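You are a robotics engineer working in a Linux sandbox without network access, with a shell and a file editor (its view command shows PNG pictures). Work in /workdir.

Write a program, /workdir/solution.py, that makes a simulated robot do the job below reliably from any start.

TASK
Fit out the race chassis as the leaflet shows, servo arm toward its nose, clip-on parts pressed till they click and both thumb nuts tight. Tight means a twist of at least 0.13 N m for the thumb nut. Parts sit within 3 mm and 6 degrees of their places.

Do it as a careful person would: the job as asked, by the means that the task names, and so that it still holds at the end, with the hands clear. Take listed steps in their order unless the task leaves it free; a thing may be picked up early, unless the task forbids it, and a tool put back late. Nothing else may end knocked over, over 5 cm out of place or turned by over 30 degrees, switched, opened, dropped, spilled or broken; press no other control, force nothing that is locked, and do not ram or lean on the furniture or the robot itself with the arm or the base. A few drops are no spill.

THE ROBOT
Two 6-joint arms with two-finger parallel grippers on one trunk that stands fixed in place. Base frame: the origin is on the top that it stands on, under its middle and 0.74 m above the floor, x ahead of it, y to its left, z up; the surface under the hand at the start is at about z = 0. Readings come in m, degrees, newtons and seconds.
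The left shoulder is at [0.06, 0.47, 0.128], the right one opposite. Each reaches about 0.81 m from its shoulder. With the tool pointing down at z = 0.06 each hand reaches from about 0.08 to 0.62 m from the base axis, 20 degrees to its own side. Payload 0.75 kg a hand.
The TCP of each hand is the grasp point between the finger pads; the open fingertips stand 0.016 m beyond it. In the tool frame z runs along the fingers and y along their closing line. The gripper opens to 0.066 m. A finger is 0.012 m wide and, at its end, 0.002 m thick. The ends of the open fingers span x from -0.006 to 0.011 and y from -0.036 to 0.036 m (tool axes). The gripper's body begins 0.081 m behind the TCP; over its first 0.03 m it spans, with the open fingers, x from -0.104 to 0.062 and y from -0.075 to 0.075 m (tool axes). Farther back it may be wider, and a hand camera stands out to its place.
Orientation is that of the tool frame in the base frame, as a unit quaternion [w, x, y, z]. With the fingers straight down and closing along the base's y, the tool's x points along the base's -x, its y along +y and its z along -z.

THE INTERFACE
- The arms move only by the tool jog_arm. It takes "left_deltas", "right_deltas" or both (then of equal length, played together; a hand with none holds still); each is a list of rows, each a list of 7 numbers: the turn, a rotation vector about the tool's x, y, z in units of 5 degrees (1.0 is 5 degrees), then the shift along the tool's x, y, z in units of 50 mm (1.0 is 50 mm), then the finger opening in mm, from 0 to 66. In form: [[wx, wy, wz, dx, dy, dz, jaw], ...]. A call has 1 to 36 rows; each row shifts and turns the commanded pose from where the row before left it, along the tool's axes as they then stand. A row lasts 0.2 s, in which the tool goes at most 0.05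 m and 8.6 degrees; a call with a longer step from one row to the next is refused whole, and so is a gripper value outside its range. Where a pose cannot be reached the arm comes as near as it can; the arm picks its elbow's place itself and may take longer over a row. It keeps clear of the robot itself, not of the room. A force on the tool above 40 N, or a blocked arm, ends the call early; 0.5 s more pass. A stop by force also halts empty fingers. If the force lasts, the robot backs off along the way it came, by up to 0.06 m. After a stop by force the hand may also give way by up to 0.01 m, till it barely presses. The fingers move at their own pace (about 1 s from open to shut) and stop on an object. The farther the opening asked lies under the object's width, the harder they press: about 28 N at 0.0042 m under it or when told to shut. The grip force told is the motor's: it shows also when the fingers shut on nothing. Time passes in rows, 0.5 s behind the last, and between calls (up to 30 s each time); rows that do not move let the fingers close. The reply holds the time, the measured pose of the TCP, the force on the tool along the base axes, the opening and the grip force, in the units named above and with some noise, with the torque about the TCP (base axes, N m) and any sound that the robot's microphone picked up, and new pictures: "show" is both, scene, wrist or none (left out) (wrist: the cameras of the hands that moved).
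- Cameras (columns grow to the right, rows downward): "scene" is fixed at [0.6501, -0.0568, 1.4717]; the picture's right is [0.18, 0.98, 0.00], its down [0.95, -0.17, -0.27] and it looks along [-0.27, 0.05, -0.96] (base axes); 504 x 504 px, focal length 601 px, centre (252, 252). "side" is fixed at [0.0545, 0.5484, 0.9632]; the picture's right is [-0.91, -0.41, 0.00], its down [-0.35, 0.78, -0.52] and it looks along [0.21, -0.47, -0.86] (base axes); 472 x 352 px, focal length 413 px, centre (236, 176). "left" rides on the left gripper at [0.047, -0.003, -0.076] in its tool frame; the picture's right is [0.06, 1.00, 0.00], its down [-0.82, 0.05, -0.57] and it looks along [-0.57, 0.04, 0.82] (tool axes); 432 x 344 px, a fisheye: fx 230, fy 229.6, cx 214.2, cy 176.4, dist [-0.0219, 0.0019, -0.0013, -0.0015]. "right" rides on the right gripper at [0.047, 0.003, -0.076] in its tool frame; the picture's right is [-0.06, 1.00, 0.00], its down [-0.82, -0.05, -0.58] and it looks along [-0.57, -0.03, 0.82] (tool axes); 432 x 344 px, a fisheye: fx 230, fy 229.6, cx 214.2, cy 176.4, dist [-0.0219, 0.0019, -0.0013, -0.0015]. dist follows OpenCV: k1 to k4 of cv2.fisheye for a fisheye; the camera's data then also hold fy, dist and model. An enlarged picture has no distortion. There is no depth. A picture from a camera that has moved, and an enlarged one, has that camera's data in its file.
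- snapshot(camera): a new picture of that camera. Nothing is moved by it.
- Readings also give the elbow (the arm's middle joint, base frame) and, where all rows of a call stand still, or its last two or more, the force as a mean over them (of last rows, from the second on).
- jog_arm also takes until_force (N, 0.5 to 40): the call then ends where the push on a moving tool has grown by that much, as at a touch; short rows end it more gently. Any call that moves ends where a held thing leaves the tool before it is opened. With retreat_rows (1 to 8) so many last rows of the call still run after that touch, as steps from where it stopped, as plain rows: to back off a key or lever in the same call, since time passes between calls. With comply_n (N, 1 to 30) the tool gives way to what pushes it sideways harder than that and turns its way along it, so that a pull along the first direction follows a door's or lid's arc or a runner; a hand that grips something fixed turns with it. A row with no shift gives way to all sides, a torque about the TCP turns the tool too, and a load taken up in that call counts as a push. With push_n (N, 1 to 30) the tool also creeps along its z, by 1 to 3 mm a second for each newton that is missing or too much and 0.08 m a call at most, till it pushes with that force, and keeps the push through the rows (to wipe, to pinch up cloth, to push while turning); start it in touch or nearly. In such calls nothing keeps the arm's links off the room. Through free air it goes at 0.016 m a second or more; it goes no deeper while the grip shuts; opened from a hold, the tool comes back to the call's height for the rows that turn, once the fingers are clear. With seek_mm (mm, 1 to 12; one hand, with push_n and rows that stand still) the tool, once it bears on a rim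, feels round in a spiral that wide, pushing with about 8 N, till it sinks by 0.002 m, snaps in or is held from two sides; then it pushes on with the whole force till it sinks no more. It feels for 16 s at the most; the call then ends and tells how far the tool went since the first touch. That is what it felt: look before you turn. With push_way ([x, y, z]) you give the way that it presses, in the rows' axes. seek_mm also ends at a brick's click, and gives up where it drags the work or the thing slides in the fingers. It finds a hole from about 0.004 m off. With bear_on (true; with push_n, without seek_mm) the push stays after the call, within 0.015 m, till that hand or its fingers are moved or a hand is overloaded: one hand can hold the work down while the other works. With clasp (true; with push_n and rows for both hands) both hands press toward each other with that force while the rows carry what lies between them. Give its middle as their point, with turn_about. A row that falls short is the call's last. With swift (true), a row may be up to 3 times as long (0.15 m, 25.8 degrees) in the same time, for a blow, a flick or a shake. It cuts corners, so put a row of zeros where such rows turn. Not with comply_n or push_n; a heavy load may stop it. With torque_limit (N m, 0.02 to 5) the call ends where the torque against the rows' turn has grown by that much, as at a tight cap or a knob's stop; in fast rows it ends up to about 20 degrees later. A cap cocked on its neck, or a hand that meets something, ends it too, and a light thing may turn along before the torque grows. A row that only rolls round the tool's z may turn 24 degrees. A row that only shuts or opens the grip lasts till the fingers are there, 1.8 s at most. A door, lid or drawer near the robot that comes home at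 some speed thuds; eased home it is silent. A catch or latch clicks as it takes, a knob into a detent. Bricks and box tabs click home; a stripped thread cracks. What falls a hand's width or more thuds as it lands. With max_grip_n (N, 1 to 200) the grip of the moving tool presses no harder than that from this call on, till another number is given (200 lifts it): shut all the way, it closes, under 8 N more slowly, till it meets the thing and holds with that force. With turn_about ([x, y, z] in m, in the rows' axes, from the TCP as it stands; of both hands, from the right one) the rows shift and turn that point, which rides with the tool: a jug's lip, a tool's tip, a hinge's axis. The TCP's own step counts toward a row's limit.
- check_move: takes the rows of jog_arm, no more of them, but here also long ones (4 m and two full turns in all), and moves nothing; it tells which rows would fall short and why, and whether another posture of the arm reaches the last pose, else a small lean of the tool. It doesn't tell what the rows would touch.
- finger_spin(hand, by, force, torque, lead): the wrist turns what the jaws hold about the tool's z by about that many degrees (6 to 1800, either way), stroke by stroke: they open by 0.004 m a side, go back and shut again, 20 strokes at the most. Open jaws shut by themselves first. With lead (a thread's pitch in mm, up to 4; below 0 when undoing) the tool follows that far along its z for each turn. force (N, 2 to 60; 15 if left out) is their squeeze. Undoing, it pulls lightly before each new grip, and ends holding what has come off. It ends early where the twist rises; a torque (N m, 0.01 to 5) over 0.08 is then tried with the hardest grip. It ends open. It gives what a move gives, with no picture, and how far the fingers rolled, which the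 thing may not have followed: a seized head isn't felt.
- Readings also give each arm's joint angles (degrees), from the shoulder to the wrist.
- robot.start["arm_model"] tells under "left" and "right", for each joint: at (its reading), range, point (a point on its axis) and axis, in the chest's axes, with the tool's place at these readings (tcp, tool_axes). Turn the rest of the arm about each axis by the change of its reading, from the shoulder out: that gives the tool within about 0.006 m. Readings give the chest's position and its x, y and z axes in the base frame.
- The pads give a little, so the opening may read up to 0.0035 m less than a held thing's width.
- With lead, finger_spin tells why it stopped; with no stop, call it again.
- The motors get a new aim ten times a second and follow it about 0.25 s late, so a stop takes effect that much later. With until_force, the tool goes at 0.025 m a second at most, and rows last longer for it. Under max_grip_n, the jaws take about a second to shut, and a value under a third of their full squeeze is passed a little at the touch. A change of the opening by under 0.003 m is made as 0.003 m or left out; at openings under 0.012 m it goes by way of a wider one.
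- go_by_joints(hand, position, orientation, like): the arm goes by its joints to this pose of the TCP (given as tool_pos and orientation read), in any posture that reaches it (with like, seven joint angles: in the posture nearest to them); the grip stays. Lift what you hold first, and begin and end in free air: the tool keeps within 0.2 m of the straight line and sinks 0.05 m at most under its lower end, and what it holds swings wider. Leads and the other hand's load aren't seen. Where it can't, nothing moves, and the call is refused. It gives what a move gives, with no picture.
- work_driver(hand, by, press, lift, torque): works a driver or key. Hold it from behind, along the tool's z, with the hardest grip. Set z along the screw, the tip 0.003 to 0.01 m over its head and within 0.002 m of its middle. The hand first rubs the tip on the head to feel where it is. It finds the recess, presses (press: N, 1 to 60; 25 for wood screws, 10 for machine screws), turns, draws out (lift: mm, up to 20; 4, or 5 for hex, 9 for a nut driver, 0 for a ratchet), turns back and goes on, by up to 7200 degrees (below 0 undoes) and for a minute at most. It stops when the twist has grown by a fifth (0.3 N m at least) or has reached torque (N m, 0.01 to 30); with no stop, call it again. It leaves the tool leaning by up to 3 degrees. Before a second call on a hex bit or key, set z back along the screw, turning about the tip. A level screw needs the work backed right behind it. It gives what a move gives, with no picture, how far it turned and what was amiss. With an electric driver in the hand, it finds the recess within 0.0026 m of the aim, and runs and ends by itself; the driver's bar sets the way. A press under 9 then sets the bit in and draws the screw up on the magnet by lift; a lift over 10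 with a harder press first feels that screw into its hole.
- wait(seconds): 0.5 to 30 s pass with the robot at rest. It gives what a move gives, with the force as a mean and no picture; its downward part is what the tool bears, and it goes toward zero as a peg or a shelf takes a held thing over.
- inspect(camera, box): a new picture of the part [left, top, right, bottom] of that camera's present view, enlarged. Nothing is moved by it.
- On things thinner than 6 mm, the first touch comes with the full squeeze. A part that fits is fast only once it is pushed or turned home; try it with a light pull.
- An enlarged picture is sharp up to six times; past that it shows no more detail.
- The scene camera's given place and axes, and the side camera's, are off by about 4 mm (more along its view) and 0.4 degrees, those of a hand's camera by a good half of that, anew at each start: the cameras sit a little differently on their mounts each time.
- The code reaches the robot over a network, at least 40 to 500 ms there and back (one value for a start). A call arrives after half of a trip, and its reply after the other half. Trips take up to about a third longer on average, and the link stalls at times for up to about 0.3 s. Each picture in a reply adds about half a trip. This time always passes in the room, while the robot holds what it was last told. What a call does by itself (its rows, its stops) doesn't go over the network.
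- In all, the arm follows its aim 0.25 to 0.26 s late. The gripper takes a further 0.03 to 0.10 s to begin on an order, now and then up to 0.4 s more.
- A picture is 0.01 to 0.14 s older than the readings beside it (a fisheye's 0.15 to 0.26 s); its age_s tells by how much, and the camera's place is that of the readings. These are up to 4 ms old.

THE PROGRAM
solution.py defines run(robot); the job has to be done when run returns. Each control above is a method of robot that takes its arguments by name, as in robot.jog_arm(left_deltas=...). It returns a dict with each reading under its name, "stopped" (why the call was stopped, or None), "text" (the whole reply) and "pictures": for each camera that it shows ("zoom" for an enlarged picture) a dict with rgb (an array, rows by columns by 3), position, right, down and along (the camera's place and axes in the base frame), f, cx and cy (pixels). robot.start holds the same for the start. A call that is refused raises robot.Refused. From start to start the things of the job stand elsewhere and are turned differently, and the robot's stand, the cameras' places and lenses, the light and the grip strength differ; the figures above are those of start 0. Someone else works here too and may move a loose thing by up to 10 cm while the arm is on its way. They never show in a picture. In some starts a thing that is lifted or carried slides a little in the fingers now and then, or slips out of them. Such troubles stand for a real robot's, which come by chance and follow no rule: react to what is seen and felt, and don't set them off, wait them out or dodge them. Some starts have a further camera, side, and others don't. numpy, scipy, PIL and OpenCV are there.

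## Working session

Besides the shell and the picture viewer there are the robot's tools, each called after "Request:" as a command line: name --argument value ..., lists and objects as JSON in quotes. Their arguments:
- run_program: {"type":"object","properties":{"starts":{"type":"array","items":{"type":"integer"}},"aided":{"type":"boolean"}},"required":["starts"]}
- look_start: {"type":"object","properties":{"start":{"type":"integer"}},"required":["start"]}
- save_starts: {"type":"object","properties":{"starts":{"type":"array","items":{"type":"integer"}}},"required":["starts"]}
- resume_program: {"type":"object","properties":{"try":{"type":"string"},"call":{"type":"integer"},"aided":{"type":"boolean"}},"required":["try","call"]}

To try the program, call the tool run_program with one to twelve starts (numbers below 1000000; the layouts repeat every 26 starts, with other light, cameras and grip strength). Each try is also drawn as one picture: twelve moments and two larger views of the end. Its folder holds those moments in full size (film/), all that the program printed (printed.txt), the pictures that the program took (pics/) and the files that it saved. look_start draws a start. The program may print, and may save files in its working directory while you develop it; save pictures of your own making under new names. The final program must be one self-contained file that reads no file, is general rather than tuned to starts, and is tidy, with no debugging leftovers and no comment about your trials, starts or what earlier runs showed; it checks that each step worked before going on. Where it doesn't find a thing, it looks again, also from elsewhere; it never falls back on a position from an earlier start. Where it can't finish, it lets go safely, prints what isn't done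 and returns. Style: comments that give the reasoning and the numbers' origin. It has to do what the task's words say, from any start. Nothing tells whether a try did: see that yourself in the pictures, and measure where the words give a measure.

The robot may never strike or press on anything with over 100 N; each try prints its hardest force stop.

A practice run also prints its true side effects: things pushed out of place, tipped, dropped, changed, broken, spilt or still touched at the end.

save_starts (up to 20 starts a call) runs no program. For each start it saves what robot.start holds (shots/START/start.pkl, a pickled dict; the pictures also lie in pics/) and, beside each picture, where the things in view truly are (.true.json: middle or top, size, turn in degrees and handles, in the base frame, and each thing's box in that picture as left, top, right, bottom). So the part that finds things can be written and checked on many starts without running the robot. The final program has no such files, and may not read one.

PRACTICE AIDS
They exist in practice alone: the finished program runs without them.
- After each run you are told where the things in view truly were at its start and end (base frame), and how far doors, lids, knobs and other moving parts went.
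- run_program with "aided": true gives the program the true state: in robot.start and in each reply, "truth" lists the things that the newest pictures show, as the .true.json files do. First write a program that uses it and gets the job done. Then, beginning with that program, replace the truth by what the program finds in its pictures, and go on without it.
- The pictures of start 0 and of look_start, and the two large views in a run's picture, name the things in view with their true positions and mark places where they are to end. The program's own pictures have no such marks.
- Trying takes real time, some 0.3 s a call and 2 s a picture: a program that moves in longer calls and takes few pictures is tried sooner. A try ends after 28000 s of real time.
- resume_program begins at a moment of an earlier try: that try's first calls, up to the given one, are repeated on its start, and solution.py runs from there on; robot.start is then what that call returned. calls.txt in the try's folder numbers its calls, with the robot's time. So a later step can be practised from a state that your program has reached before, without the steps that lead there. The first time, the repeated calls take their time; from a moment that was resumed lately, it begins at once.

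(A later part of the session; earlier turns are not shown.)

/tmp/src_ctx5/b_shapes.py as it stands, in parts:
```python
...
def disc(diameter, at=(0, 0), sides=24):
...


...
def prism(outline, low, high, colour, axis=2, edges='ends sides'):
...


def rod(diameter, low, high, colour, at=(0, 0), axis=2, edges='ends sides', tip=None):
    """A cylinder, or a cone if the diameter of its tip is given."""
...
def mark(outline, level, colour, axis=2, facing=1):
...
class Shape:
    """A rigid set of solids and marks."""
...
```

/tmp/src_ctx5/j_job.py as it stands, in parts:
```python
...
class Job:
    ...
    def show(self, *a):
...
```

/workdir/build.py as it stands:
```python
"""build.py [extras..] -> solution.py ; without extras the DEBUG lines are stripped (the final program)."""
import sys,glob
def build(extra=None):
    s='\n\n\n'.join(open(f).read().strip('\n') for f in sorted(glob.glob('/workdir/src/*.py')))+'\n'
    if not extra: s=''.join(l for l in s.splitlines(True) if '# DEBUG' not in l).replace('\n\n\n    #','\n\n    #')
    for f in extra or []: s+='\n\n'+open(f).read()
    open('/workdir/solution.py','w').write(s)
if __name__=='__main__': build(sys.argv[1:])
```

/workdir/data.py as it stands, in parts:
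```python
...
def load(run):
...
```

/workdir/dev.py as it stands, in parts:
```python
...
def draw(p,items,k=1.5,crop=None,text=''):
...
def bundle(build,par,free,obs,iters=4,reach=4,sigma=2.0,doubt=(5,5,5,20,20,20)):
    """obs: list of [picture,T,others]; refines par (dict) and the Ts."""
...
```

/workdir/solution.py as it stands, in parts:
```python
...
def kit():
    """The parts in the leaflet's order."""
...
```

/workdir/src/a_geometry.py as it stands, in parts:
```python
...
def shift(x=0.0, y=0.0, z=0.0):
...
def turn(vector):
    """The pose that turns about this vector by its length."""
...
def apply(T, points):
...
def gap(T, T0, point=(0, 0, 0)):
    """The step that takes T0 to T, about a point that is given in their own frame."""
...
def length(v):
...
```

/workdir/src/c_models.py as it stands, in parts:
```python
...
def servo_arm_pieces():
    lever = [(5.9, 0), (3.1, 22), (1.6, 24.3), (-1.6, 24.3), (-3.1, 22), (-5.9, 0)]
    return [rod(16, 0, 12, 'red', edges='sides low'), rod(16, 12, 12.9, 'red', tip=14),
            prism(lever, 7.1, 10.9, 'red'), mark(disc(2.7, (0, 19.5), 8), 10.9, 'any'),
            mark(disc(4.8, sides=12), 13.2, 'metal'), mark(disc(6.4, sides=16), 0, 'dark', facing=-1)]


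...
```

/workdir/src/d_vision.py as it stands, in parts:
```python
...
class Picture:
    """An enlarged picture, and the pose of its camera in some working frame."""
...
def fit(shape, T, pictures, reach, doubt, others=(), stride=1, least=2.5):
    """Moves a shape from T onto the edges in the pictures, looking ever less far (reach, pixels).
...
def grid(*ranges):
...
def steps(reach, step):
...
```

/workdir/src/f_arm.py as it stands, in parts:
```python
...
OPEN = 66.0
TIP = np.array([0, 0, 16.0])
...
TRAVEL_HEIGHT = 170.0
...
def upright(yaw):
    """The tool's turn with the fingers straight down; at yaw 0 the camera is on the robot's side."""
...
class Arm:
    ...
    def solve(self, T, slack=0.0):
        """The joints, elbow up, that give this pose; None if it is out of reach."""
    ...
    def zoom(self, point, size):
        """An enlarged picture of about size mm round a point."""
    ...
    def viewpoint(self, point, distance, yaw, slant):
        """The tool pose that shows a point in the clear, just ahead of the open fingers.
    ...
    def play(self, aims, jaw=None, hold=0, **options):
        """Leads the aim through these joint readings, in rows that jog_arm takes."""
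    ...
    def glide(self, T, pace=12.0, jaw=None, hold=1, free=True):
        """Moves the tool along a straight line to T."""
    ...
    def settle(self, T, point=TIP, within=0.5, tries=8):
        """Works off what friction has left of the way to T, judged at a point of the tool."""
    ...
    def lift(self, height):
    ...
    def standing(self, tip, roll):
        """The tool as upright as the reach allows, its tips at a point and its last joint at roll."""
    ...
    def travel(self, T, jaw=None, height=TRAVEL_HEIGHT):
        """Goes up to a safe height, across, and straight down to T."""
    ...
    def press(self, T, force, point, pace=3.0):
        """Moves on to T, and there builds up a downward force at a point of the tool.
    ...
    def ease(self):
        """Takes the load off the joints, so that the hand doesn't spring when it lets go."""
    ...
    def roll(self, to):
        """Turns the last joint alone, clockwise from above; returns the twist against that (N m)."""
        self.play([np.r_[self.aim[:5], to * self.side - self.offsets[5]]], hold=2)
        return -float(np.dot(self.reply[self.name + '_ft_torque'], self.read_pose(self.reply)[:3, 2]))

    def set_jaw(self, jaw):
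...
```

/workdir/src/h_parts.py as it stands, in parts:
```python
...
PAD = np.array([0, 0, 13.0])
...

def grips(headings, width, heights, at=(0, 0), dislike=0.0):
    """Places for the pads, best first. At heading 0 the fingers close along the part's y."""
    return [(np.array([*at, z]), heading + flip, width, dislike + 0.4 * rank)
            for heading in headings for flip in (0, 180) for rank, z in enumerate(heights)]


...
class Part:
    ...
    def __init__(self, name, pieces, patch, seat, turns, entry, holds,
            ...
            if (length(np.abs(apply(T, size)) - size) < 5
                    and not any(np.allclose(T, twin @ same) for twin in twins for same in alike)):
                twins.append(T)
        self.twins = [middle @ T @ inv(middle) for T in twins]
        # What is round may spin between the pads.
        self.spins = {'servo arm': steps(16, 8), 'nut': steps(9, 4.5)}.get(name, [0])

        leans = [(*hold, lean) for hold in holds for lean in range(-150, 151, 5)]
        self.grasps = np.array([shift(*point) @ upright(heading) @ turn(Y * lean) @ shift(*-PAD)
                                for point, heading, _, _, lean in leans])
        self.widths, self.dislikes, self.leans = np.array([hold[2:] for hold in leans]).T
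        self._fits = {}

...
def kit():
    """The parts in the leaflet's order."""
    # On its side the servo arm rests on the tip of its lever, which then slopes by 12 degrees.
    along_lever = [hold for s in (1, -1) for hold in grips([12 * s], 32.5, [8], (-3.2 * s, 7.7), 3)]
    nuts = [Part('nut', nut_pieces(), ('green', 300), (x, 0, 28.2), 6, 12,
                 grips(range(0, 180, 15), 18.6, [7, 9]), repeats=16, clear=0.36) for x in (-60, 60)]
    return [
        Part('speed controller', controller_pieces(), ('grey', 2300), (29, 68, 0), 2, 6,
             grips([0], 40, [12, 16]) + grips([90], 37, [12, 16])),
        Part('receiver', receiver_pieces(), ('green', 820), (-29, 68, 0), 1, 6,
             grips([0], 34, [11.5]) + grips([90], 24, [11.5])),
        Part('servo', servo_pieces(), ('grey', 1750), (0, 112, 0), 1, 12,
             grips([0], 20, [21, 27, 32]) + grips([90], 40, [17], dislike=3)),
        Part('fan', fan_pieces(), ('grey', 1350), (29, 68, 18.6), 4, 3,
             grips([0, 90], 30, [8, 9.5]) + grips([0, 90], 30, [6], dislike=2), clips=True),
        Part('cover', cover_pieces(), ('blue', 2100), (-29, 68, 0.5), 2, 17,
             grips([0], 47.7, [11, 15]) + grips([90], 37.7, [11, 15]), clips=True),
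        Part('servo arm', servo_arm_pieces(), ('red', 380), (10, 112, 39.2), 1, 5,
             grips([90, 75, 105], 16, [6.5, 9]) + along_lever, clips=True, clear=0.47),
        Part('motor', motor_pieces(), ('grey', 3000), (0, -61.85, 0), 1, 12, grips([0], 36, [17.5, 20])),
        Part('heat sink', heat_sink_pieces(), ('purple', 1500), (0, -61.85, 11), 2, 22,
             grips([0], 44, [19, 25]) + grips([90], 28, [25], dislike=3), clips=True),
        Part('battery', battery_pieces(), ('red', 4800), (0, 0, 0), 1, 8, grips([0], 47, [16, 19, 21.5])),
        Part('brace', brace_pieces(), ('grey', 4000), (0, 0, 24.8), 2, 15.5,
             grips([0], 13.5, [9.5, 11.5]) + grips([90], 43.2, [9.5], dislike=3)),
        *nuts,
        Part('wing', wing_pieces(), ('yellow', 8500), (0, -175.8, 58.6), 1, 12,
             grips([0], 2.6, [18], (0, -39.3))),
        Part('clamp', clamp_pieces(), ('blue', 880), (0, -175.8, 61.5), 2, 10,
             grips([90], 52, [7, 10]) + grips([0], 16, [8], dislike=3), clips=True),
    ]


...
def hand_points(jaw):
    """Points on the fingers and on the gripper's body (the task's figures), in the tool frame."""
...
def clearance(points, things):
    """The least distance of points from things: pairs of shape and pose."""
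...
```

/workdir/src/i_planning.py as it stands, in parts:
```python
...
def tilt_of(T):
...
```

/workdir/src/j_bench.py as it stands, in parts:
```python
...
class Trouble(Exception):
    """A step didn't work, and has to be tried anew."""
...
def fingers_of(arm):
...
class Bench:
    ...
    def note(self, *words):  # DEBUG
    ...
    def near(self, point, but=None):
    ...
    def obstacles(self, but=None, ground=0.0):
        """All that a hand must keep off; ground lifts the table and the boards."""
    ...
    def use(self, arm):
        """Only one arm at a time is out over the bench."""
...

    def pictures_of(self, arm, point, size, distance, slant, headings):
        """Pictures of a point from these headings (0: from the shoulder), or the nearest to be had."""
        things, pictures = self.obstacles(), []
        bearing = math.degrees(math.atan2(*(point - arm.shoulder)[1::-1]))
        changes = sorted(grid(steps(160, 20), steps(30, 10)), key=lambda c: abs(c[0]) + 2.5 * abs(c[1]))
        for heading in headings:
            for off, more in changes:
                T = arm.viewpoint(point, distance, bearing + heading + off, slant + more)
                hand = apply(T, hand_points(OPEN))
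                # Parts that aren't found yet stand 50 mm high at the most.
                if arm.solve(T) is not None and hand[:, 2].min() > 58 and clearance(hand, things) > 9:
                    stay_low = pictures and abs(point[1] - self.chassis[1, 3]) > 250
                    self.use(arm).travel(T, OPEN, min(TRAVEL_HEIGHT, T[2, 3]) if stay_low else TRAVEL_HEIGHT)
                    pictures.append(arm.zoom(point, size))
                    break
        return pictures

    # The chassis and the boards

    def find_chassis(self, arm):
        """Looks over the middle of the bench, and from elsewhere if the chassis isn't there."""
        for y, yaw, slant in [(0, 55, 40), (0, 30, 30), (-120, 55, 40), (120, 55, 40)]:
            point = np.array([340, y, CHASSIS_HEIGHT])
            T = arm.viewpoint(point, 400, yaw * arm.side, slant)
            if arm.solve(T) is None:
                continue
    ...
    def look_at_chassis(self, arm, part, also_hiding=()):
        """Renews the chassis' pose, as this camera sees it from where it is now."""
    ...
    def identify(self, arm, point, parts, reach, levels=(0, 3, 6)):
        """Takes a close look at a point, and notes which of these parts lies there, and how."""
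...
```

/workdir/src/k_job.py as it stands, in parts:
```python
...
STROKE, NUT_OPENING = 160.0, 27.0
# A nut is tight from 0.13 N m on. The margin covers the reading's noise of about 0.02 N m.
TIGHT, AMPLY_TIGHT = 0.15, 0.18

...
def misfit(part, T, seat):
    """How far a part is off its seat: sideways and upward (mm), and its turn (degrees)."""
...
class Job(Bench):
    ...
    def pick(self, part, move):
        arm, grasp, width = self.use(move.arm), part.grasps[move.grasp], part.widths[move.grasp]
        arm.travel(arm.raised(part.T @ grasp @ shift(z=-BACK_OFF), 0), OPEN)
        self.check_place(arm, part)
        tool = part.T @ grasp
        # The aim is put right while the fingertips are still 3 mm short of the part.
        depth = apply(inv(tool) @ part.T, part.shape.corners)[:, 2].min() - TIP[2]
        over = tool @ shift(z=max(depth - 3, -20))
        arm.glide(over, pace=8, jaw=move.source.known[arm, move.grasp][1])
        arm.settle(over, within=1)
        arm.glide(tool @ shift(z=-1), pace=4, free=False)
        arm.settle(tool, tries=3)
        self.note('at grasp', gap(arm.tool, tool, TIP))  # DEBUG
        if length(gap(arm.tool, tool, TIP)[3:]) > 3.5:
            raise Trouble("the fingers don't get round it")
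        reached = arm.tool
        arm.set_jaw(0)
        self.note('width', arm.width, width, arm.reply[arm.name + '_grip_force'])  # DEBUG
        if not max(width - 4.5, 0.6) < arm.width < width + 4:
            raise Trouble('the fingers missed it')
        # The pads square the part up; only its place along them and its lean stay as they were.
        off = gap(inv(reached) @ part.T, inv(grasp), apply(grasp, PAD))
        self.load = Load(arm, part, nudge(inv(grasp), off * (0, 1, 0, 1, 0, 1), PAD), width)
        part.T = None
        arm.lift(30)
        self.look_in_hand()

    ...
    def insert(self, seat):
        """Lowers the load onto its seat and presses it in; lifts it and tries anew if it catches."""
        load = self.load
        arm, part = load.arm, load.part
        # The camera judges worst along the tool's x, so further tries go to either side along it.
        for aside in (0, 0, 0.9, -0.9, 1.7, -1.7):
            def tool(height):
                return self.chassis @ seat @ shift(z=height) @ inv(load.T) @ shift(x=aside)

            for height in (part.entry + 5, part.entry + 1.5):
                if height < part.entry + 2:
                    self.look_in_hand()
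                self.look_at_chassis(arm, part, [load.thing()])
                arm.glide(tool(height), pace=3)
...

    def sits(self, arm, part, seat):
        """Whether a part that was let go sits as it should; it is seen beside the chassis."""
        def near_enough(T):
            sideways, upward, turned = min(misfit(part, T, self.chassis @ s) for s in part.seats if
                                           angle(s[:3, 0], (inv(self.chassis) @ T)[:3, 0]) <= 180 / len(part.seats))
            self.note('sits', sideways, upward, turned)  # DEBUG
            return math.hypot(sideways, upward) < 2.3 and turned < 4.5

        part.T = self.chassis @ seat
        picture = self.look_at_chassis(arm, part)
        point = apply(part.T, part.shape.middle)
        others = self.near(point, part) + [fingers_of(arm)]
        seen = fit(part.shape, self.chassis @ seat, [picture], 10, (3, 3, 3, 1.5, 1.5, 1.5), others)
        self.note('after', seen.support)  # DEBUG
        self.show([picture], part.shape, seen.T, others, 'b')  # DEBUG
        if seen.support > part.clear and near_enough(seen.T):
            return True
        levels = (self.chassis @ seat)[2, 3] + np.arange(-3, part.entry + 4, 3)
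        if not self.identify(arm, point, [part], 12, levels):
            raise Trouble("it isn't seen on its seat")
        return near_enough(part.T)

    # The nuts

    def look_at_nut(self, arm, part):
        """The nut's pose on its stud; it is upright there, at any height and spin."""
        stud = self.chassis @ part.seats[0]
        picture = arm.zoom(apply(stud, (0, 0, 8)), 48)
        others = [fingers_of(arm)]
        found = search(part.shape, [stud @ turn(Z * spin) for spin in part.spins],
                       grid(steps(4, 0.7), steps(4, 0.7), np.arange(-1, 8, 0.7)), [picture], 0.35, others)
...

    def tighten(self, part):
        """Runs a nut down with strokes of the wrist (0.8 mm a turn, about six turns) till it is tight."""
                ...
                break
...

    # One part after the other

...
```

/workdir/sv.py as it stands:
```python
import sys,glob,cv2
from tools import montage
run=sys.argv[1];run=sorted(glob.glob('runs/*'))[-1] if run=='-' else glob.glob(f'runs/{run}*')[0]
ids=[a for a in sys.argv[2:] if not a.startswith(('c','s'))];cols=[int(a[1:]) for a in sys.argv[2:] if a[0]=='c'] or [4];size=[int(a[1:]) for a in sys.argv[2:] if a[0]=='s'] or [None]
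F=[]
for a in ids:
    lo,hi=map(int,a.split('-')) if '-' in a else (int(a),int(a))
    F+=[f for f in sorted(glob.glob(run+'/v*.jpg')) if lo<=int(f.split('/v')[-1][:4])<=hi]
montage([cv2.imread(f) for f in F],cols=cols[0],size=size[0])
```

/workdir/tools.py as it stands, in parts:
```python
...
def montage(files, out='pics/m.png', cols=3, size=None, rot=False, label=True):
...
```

View /workdir/pics/m.png

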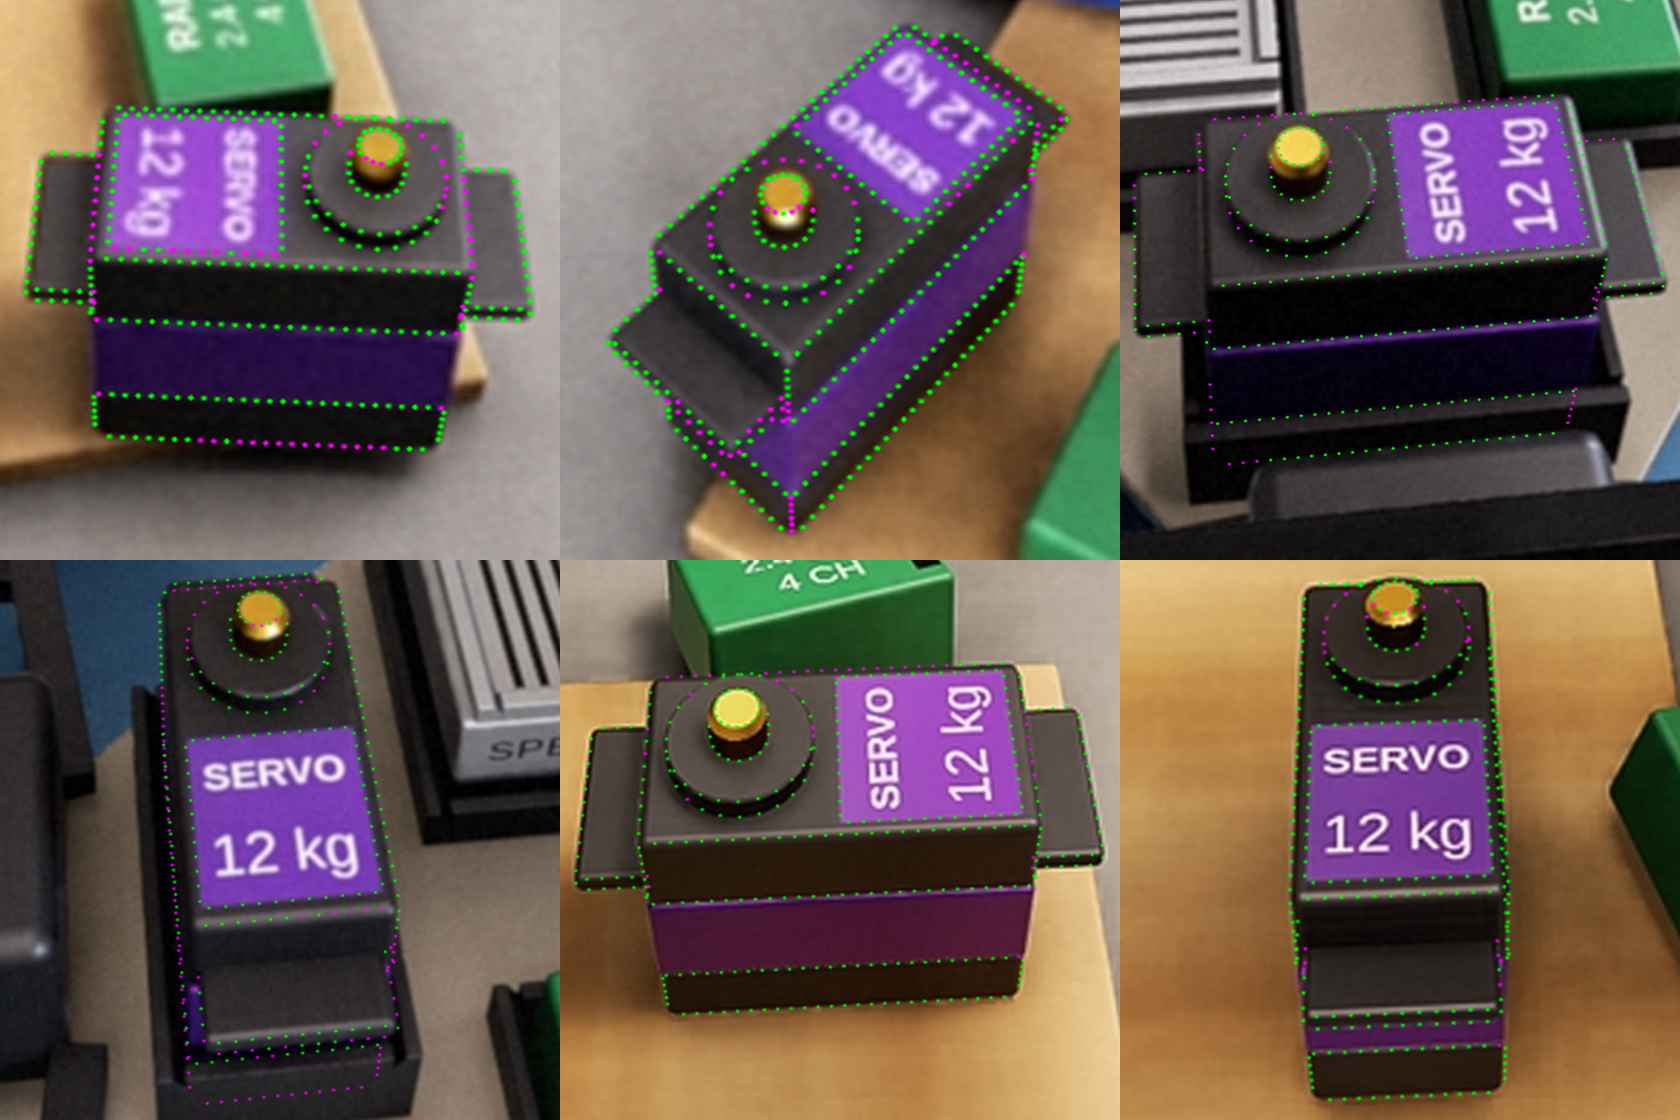

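```bash
cd /workdir; sed -n 255,320p runs/027_start18/printed.txt | grep -v "stroke\| nut 0" | cut -c1-160; export OMP_NUM_THREADS=1; python sv.py 027_start18 735-740 763 764 c4 s430
```

```text
[498] plan nut left seat 0.01 lean 0.0 pad [0. 0. 7.] w 18.6 ground 1.04 tilts 0.92 0.31
[502] hover 0.56 [ 0.38  0.67 -0.19 -0.13  0.44  0.06]
[514] at grasp [ 0.13  0.15  0.   -1.11  0.04  0.  ]
[515] width 17.6 18.6 33.2
[517] in hand 0.5 [-0.38 -0.23  0.2  -0.03 -0.14  0.03]  17.6
[521] in hand 0.54 [ 0.05 -0.09 -0.04  0.06 -0.01 -0.02]  17.6
[522] chassis 0.72 258 [ 0.01 -0.05 -0.2   0.15  0.57  0.69]
[523] over seat [ 0.13 -0.11 -0.01 -0.21 -0.42 17.24]
[524] in hand 0.53 [ 0.08  0.03 -0.03  0.04 -0.01 -0.06]  17.6
[525] chassis 0.72 245 [ 0.05 -0.02 -0.    0.03  0.09 -0.  ]
[533] over seat [ 0.18 -0.09  0.21  0.19 -0.01 12.3 ]
[534] pressed 2 [-0.02 -0.05 -0.27  0.06  0.1   5.17] [ 2.3 -4.6  8.8] 
[535] in hand 0.5 [ 0.13 -0.01 -0.06  0.08  0.01 -0.07]  17.6
[536] chassis 0.69 252 [ 0.05  0.02  0.03 -0.16  0.07 -0.22]
[536] seated 0.32 5.46 0.06
[544] chassis 0.69 251 [-0.11  0.02  0.   -0.11 -0.11  0.3 ]
[711] plan nut left seat 0.17 lean -5.0 pad [0. 0. 7.] w 18.6 ground 0.76 tilts 4.3 5.09
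[715] hover 0.58 [ 0.03  0.61 -0.03  0.02  0.08  0.31]
[720] at grasp [ 0.21  0.33 -0.09 -2.03  0.61 -1.02]
[721] width 17.6 18.6 32.3
[723] in hand 0.53 [ 0.15 -0.36 -0.75 -0.1  -0.12  0.14]  17.6
[727] in hand 0.49 [-0.14  0.04 -0.07  0.2  -0.03  0.04]  17.6
[728] chassis 0.77 194 [-0.04 -0.03 -0.1  -0.46  0.28 -0.14]
[730] over seat [-0.09  0.08  0.11  0.01 -0.07 16.35]
[731] in hand 0.48 [ 0.03 -0.18 -0.11 -0.01 -0.   -0.  ]  17.6
[732] chassis 0.72 204 [-0.04 -0.02  0.09  0.11 -0.02  0.26]
[737] over seat [-0.08  0.11 -0.03 -0.29 -0.14 13.59]
[738] pressed 2 [-0.35 -0.26 -0.02  0.34 -0.56  9.91] [ 10.7 -14.8   8.2] 
[739] in hand 0.46 [ 0.05  0.21 -0.01  0.04 -0.01 -0.04]  17.6
[740] chassis 0.72 208 [-0.    0.01 -0.05  0.2   0.05  0.01]
[740] seated 0.57 9.94 0.26
[742] in hand 0.48 [-0.12 -0.07 -0.   -0.02  0.01  0.04]  17.6
[743] chassis 0.75 191 [-0.04 -0.02 -0.   -0.16 -0.04 -0.02]
[745] over seat [ 0.06 -0.09  0.08 -0.27 -0.1  17.73]
[746] in hand 0.48 [-0.04 -0.03 -0.1  -0.01  0.01  0.01]  17.6
[747] chassis 0.74 195 [-0.04 -0.03 -0.01 -0.3   0.28 -0.33]
[750] over seat [-0.03  0.08 -0.14 -0.13 -0.31 13.92]
[751] pressed 2 [-0.53 -0.34 -0.03  0.71 -0.91 10.32] [ 12.1 -13.6   9.9] 
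[752] in hand 0.44 [ 0.13  0.12  0.01  0.01 -0.02 -0.02]  17.6
[753] chassis 0.73 206 [-0.    0.03  0.06  0.49 -0.3   1.  ]
[753] seated 0.61 9.34 0.47
[755] in hand 0.47 [-0.04 -0.1  -0.07 -0.01  0.01  0.01]  17.6
[756] chassis 0.73 195 [-0.03 -0.05 -0.04 -0.33  0.45 -0.56]
[757] over seat [-0.1  -0.24  0.18  0.16  0.98 17.52]
[758] in hand 0.47 [-0.05 -0.03 -0.02 -0.    0.    0.02]  17.6
[759] chassis 0.76 192 [-0.02 -0.02 -0.01 -0.42 -0.18 -0.37]
[761] over seat [ 0.12 -0.05 -0.05  0.2   1.13 13.06]
[762] pressed 2 [-0.13 -0.2  -0.09  0.43  0.33  5.36] [  9.9 -14.8   4.2] 
[763] in hand 0.49 [ 0.09  0.33 -0.65 -0.02  0.01  0.01]  17.6
[764] chassis 0.71 213 [ 0.01 -0.    0.11  0.46  0.38  0.02]
[764] seated 0.09 5.34 0.2
[773] chassis 0.69 310 [ 0.22  0.02 -0.07  0.05 -0.31 -0.25]
```

View /workdir/pics/m.png

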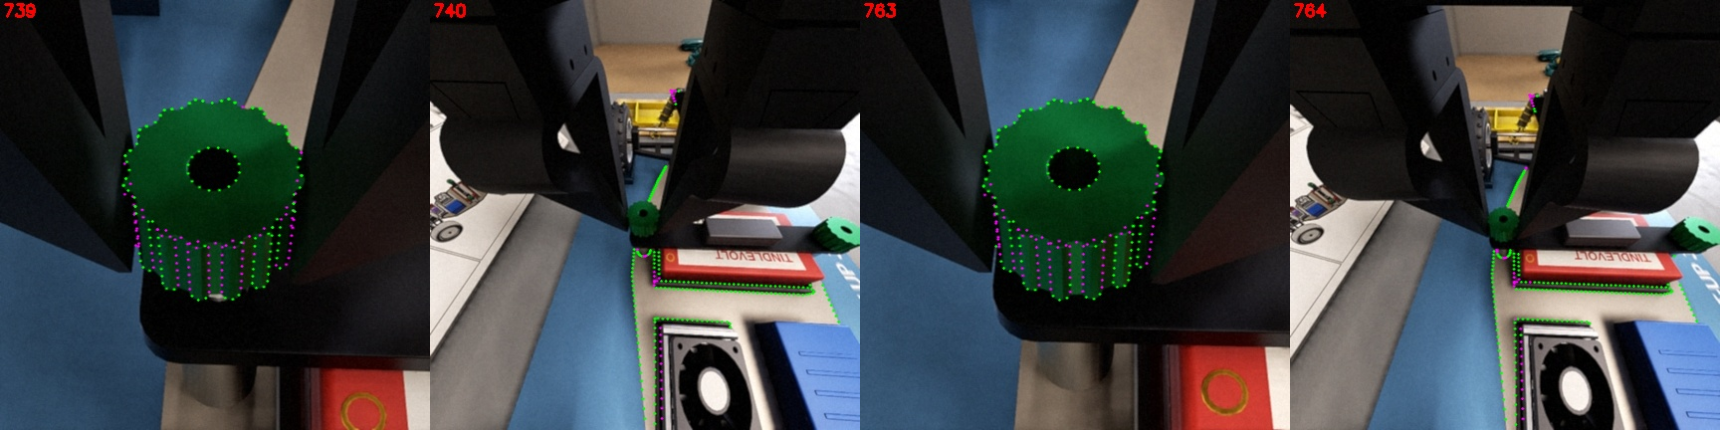

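```bash
cd /workdir; export OMP_NUM_THREADS=1 OPENBLAS_NUM_THREADS=1; cat > t26.py <<'E'
from dev import *
K=pickle.load(open('runs/027_start18/kept.pkl','rb'))+pickle.load(open('runs/027_start28/kept.pkl','rb'))
obs=[]
for r in K:
    if r[1]=='identify' and r[6]=='servo arm' and r[0]<410:
        obs+=[[Picture(d,d['frame']),r[7]] for d in r[5]]
def build(p):
    lever = [(p['w0'], 0), (p['w1'], p['l1']), (p['w2'], p['l2']), (-p['w2'], p['l2']), (-p['w1'], p['l1']), (-p['w0'], 0)]
    return Shape([rod(16, 0, p['h1'], 'red', edges='sides low'), rod(16, p['h1'], p['h2'], 'red', tip=p['d2']),
            prism(lever, p['z0'], p['z1'], 'red'), mark(disc(2.7, (0, p['hole']), 8), p['z1'], 'any'),mark(disc(2.7, (0, p['hole']), 8), p['z0'], 'any',facing=-1),
            mark(disc(4.8, sides=12), p['h3'], 'metal'), mark(disc(6.4, sides=16), 0, 'dark', facing=-1)],0.8)
par=dict(w0=5.9,w1=3.1,l1=21,w2=1.2,l2=23,h1=12,h2=12.9,d2=14,z0=7.1,z1=10.9,hole=19.3,h3=13.2)
par=bundle(build,par,list(par),obs,iters=5,reach=4)
S=build(par)
montage([draw(p,[(S,T)],k=3,crop=15) for p,T in obs[:8]],cols=4,size=420)
E
python t26.py
```

```text
support 0.80 min 0.76 rms 0.35 w0=5.81 w1=3.15 l1=21.84 w2=-0.00 l2=24.02 h1=12.26 h2=13.18 d2=14.01 z0=7.19 z1=11.03 hole=19.64 h3=13.19
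```

View /workdir/pics/m.png

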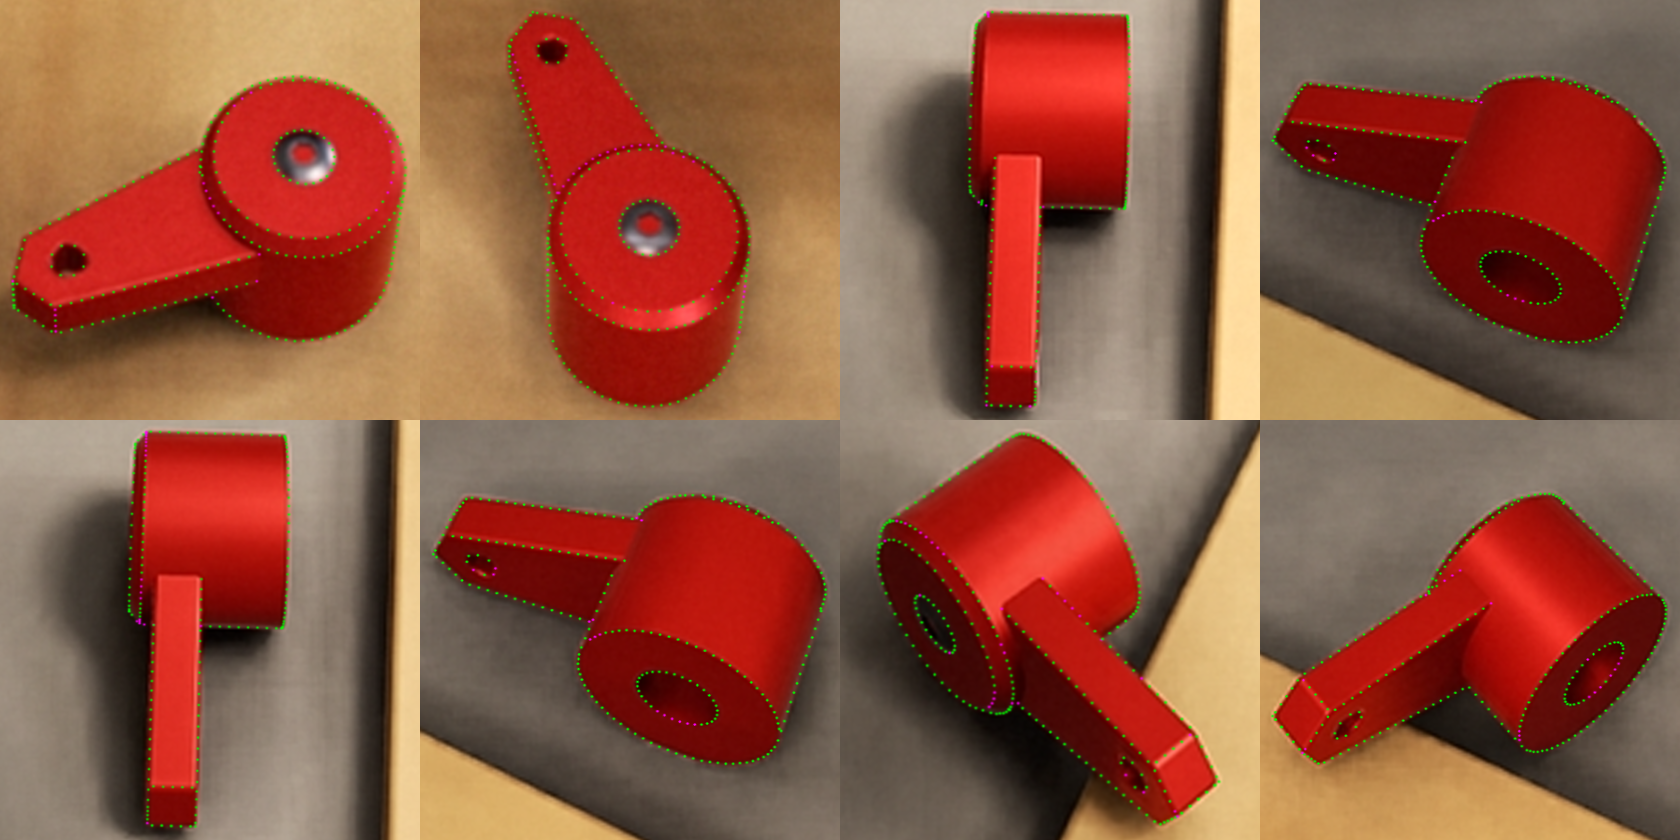

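```bash
cd /workdir; cp -r src /tmp/src_ctx6; python - <<'E'
import re
def sub(f,a,b):
    s=open(f).read();assert s.count(a)==1,(f,a,s.count(a));open(f,'w').write(s.replace(a,b))
f='src/c_models.py'
sub(f,"""    lever = [(5.9, 0), (3.1, 22), (1.6, 24.3), (-1.6, 24.3), (-3.1, 22), (-5.9, 0)]
    return [rod(16, 0, 12, 'red', edges='sides low'), rod(16, 12, 12.9, 'red', tip=14),
            prism(lever, 7.1, 10.9, 'red'), mark(disc(2.7, (0, 19.5), 8), 10.9, 'any'),
""","""    lever = [(5.8, 0), (3.15, 21.85), (0, 24), (-3.15, 21.85), (-5.8, 0)]
    return [rod(16, 0, 12.2, 'red', edges='sides low'), rod(16, 12.2, 13.1, 'red', tip=14),
            prism(lever, 7.2, 11, 'red'), mark(disc(2.7, (0, 19.6), 8), 11, 'any'),
""")
f='src/h_parts.py'
sub(f,'''def grips(headings, width, heights, at=(0, 0), dislike=0.0):
    """Places for the pads, best first. At heading 0 the fingers close along the part's y."""
    return [(np.array([*at, z]), heading + flip, width, dislike + 0.4 * rank)
            for heading in headings for flip in (0, 180) for rank, z in enumerate(heights)]
''','''def grips(headings, width, heights, at=(0, 0), dislike=0.0, grounded=False):
    """Places for the pads, best first. At heading 0 the fingers close along the part's y.

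    grounded: the fingertips have to go right down to what the part lies on.
    """
    return [(shift(*at, z) @ upright(heading + flip), width, dislike + 0.4 * rank, grounded)
            for heading in headings for flip in (0, 180) for rank, z in enumerate(heights)]


def by_faces(height):
    """The pads on top and underside: this gets a part that lies on its side out of a tight spot."""
    return [(shift(z=height / 2) @ upright(heading) @ turn(X * roll), height, 2, False)
            for heading in (0, 180) for roll in (90, -90)]
''')
sub(f,'''        self.grasps = np.array([shift(*point) @ upright(heading) @ turn(Y * lean) @ shift(*-PAD)
                                for point, heading, _, _, lean in leans])
        self.widths, self.dislikes, self.leans = np.array([hold[2:] for hold in leans]).T
''','''        self.grasps = np.array([T @ turn(Y * lean) @ shift(*-PAD) for T, *_, lean in leans])
        self.widths, self.dislikes, self.grounded, self.leans = np.array([hold[1:] for hold in leans]).T
''')
sub(f,'''    # On its side the servo arm rests on the tip of its lever, which then slopes by 12 degrees.
    along_lever = [hold for s in (1, -1) for hold in grips([12 * s], 32.5, [8], (-3.2 * s, 7.7), 3)]
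''','''    # On its side the servo arm rests on its lever, which slopes by 12 degrees to a point 3 mm up.
    along_lever = [hold for s in (1, -1) for hold in grips([12 * s], 31.5, [9], (-1.8 * s, 7.6), 5, True)]
''')
sub(f,"grips(range(0, 180, 15), 18.6, [7, 9]), repeats=16, clear=0.36) for x in (-60, 60)]","grips(range(0, 180, 15), 18.6, [7, 9]) + by_faces(13), repeats=16, clear=0.36)\n            for x in (-60, 60)]")
sub(f,"+ along_lever, clips=True","+ along_lever + by_faces(13.1), clips=True")
sub(f,"grips([0], 16, [8], dislike=3), clips=True","grips([0], 16, [8], dislike=3) + by_faces(14), clips=True")
f='src/f_arm.py'
sub(f,'''        self.play([np.r_[self.aim[:5], to * self.side - self.offsets[5]]], hold=2)
''','''        self.play([np.r_[self.aim[:5], to * self.side - self.offsets[5]]], hold=1)
''')
f='src/k_job.py'
sub(f,'''        reached = arm.tool
        arm.set_jaw(0)
''','''        if part.grounded[move.grasp]:
            room = apply(tool, hand_points(arm.jaw))[:, 2].min() - apply(part.T, part.shape.corners)[:, 2].min()
            arm.press(shift(z=-room - 0.5) @ tool, 1.5, TIP)
            self.note('grounded', room, gap(arm.tool, tool, TIP))  # DEBUG
        reached = arm.tool
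        arm.set_jaw(0)
''')
s=open(f).read()
a=s.index("    def sits(self");b=s.index("    # The nuts")
s=s[:a]+'''    def sits(self, arm, part, seat):
        """Whether a part that was let go sits as it should; in doubt it is seen from more sides.

        Part and chassis are seen from the same posture, so that the arm's errors drop out.
        """
        shape, part.T = part.shape, self.chassis @ seat
        point = apply(part.T, shape.middle)
        for heading in (None, -45, 45):
            if heading is None or self.face(arm, point, 150 + shape.radius, 32, heading):
                self.look_at_chassis(arm, part)
                picture = arm.zoom(point, 2 * shape.radius + 24)
                others = self.near(point, part) + [fingers_of(arm)]
                seen = fit(shape, self.chassis @ seat, [picture], 12, (2, 2, 2, 1.5, 1.5, 1.2), others)
                sideways, upward, turned = misfit(part, seen.T, self.chassis @ seat)
                self.note('sits', seen.support, sideways, upward, turned)  # DEBUG
                self.show([picture], shape, seen.T, others)  # DEBUG
                if seen.support > part.clear + 0.05 and math.hypot(sideways, upward) < 2.5 and turned < 5:
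                    return True
        levels = part.T[2, 3] + np.arange(-3, part.entry + 4, 3)
        if not self.identify(arm, point, [part], 12, levels):
            raise Trouble("it isn't seen on its seat")
        return False

'''+s[b:]
a=s.index("    def tighten(self");b=s.index("    # One part after the other")
s=s[:a]+'''    def grip_nut(self, arm, part):
        """The grip is centred anew for each stroke, or it would drag the chassis along."""
        tool = arm.standing(apply(self.look_at_nut(arm, part), (0, 0, 4.5)), -STROKE)
        if arm.tool[2, 3] > tool[2, 3] + 8:
            arm.settle(shift(z=11) @ tool, within=1)
            arm.glide(tool, pace=4, free=False)
        arm.settle(tool, tries=4)
        arm.set_jaw(0)
        if abs(arm.width - 18) > 3:
            raise Trouble('the fingers missed it')

    def stroke(self, arm, idle):
        """Turns the nut till it is tight, the pads slip or the wrist is at its end; returns the twist.

        idle collects what the wrist reads while the nut runs free, which is its own friction.
        Once the nut bears, the twist grows by 0.005 N m a degree.
        """
        at, twists = -STROKE, [0.0]
        while at < STROKE and twists[-1] < AMPLY_TIGHT and sum(t > 0.1 for t in twists) < 8:
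            at = min(STROKE, at + (24 if twists[-1] < 0.06 else 7))
            reading, friction = arm.roll(at), np.median(idle)
            if reading - friction < 0.06:
                idle.append(reading)
            else:
                reading = np.mean([arm.roll(at) for _ in range(4)])
            twists.append(reading - friction)
        self.note('stroke', friction, np.array(twists), arm.width, arm.heard)  # DEBUG
        return max(twists)

    def tighten(self, part):
        """Runs a nut down with strokes of the wrist (0.8 mm a turn, about six turns) till it is tight."""
        stud = apply(self.chassis, part.seats[0][:3, 3])
        arm = self.use(max(self.arms, key=lambda arm: tilt_of(arm.standing(stud + 10 * Z, 0))
                           + 0.5 * (arm is self.active)))
        arm.travel(arm.standing(stud + 30 * Z, -STROKE), NUT_OPENING, TRAVEL_HEIGHT)
        self.look_at_chassis(arm, part)
        idle, twists = [arm.roll(at - STROKE) for at in range(10, 70, 10)], []
        # A weak grip slips before the nut is amply tight; then it gets two more strokes.
        while len(twists) < 16 and max(twists + [0]) < AMPLY_TIGHT and sum(t > 0.1 for t in twists) < 3:
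            arm.roll(-STROKE)
            self.grip_nut(arm, part)
            twists.append(self.stroke(arm, idle))
            arm.ease()
            arm.set_jaw(NUT_OPENING)
        arm.lift(30)
        if max(twists) < TIGHT:
            self.doubts.append(f'a nut took only {max(twists):.2f} N m')

'''+s[b:]
s=s.replace("""# A nut is tight from 0.13 N m on. The margin covers the reading's noise of about 0.02 N m.
TIGHT, AMPLY_TIGHT = 0.15, 0.18""","""# A nut is tight from 0.13 N m on. The margin covers the noise: 0.01 N m in a mean of four readings.
TIGHT, AMPLY_TIGHT = 0.145, 0.18""")
s=s.replace("for aside in (0, 0, 0.9, -0.9, 1.7, -1.7):","for aside in (0, 0.9, -0.9, 0, 1.7, -1.7):")
open(f,'w').write(s)
f='src/j_bench.py'
s=open(f).read()
a=s.index("    def pictures_of(self");b=s.index("    # The chassis and the boards")
s=s[:a]+'''    def face(self, arm, point, distance, slant, heading):
        """Brings the camera to bear on a point from this heading (0: from the shoulder), or near it."""
        things, bearing = self.obstacles(), math.degrees(math.atan2(*(point - arm.shoulder)[1::-1]))
        for off, more in sorted(grid(steps(160, 20), steps(30, 10)), key=lambda c: abs(c[0]) + 2.5 * abs(c[1])):
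            T = arm.viewpoint(point, distance, bearing + heading + off, slant + more)
            hand = apply(T, hand_points(OPEN))
            # Parts that aren't found yet stand 50 mm high at the most.
            if arm.solve(T) is not None and hand[:, 2].min() > 58 and clearance(hand, things) > 9:
                stay_low = length(arm.tool[:3, 3] - point) < 200 and abs(point[1] - self.chassis[1, 3]) > 250
                self.use(arm).travel(T, OPEN, min(TRAVEL_HEIGHT, T[2, 3]) if stay_low else TRAVEL_HEIGHT)
                return True
        return False

    def pictures_of(self, arm, point, size, distance, slant, headings):
        return [arm.zoom(point, size) for heading in headings if self.face(arm, point, distance, slant, heading)]

'''+s[b:]
open(f,'w').write(s)
E
grep -n "stay_low" src/j_bench.py; grep -n "def roll" -A4 src/f_arm.py
```

```text
107:                stay_low = length(arm.tool[:3, 3] - point) < 200 and abs(point[1] - self.chassis[1, 3]) > 250
108:                self.use(arm).travel(T, OPEN, min(TRAVEL_HEIGHT, T[2, 3]) if stay_low else TRAVEL_HEIGHT)
298:    def roll(self, to):
299-        """Turns the last joint alone, clockwise from above; returns the twist against that (N m)."""
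300-        self.play([np.r_[self.aim[:5], to * self.side - self.offsets[5]]], hold=1)
301-        return -float(np.dot(self.reply[self.name + '_ft_torque'], self.read_pose(self.reply)[:3, 2]))
302-
```

```bash
cd /workdir; export OMP_NUM_THREADS=1 OPENBLAS_NUM_THREADS=1; python - <<'E'
def sub(f,a,b):
    s=open(f).read();assert s.count(a)==1,(f,a,s.count(a));open(f,'w').write(s.replace(a,b))
sub('src/j_bench.py',"""                stay_low = length(arm.tool[:3, 3] - point) < 200 and abs(point[1] - self.chassis[1, 3]) > 250
""","""                # A short way beyond the chassis' ends needs no detour upward.
                stay_low = (length(gap(T, arm.tool)[3:]) < 200
                            and min(abs(U[1, 3] - self.chassis[1, 3]) for U in (T, arm.tool)) > 250)
""")
E
python build.py rec.py; python -c "
exec(open('solution.py').read())
for p in kit(): print(p.name,len(p.grasps))
"
```

```text
speed controller 488
receiver 244
servo 488
fan 732
cover 488
servo arm 1220
motor 244
heat sink 366
battery 366
brace 366
nut 3172
nut 3172
wing 122
clamp 610
```

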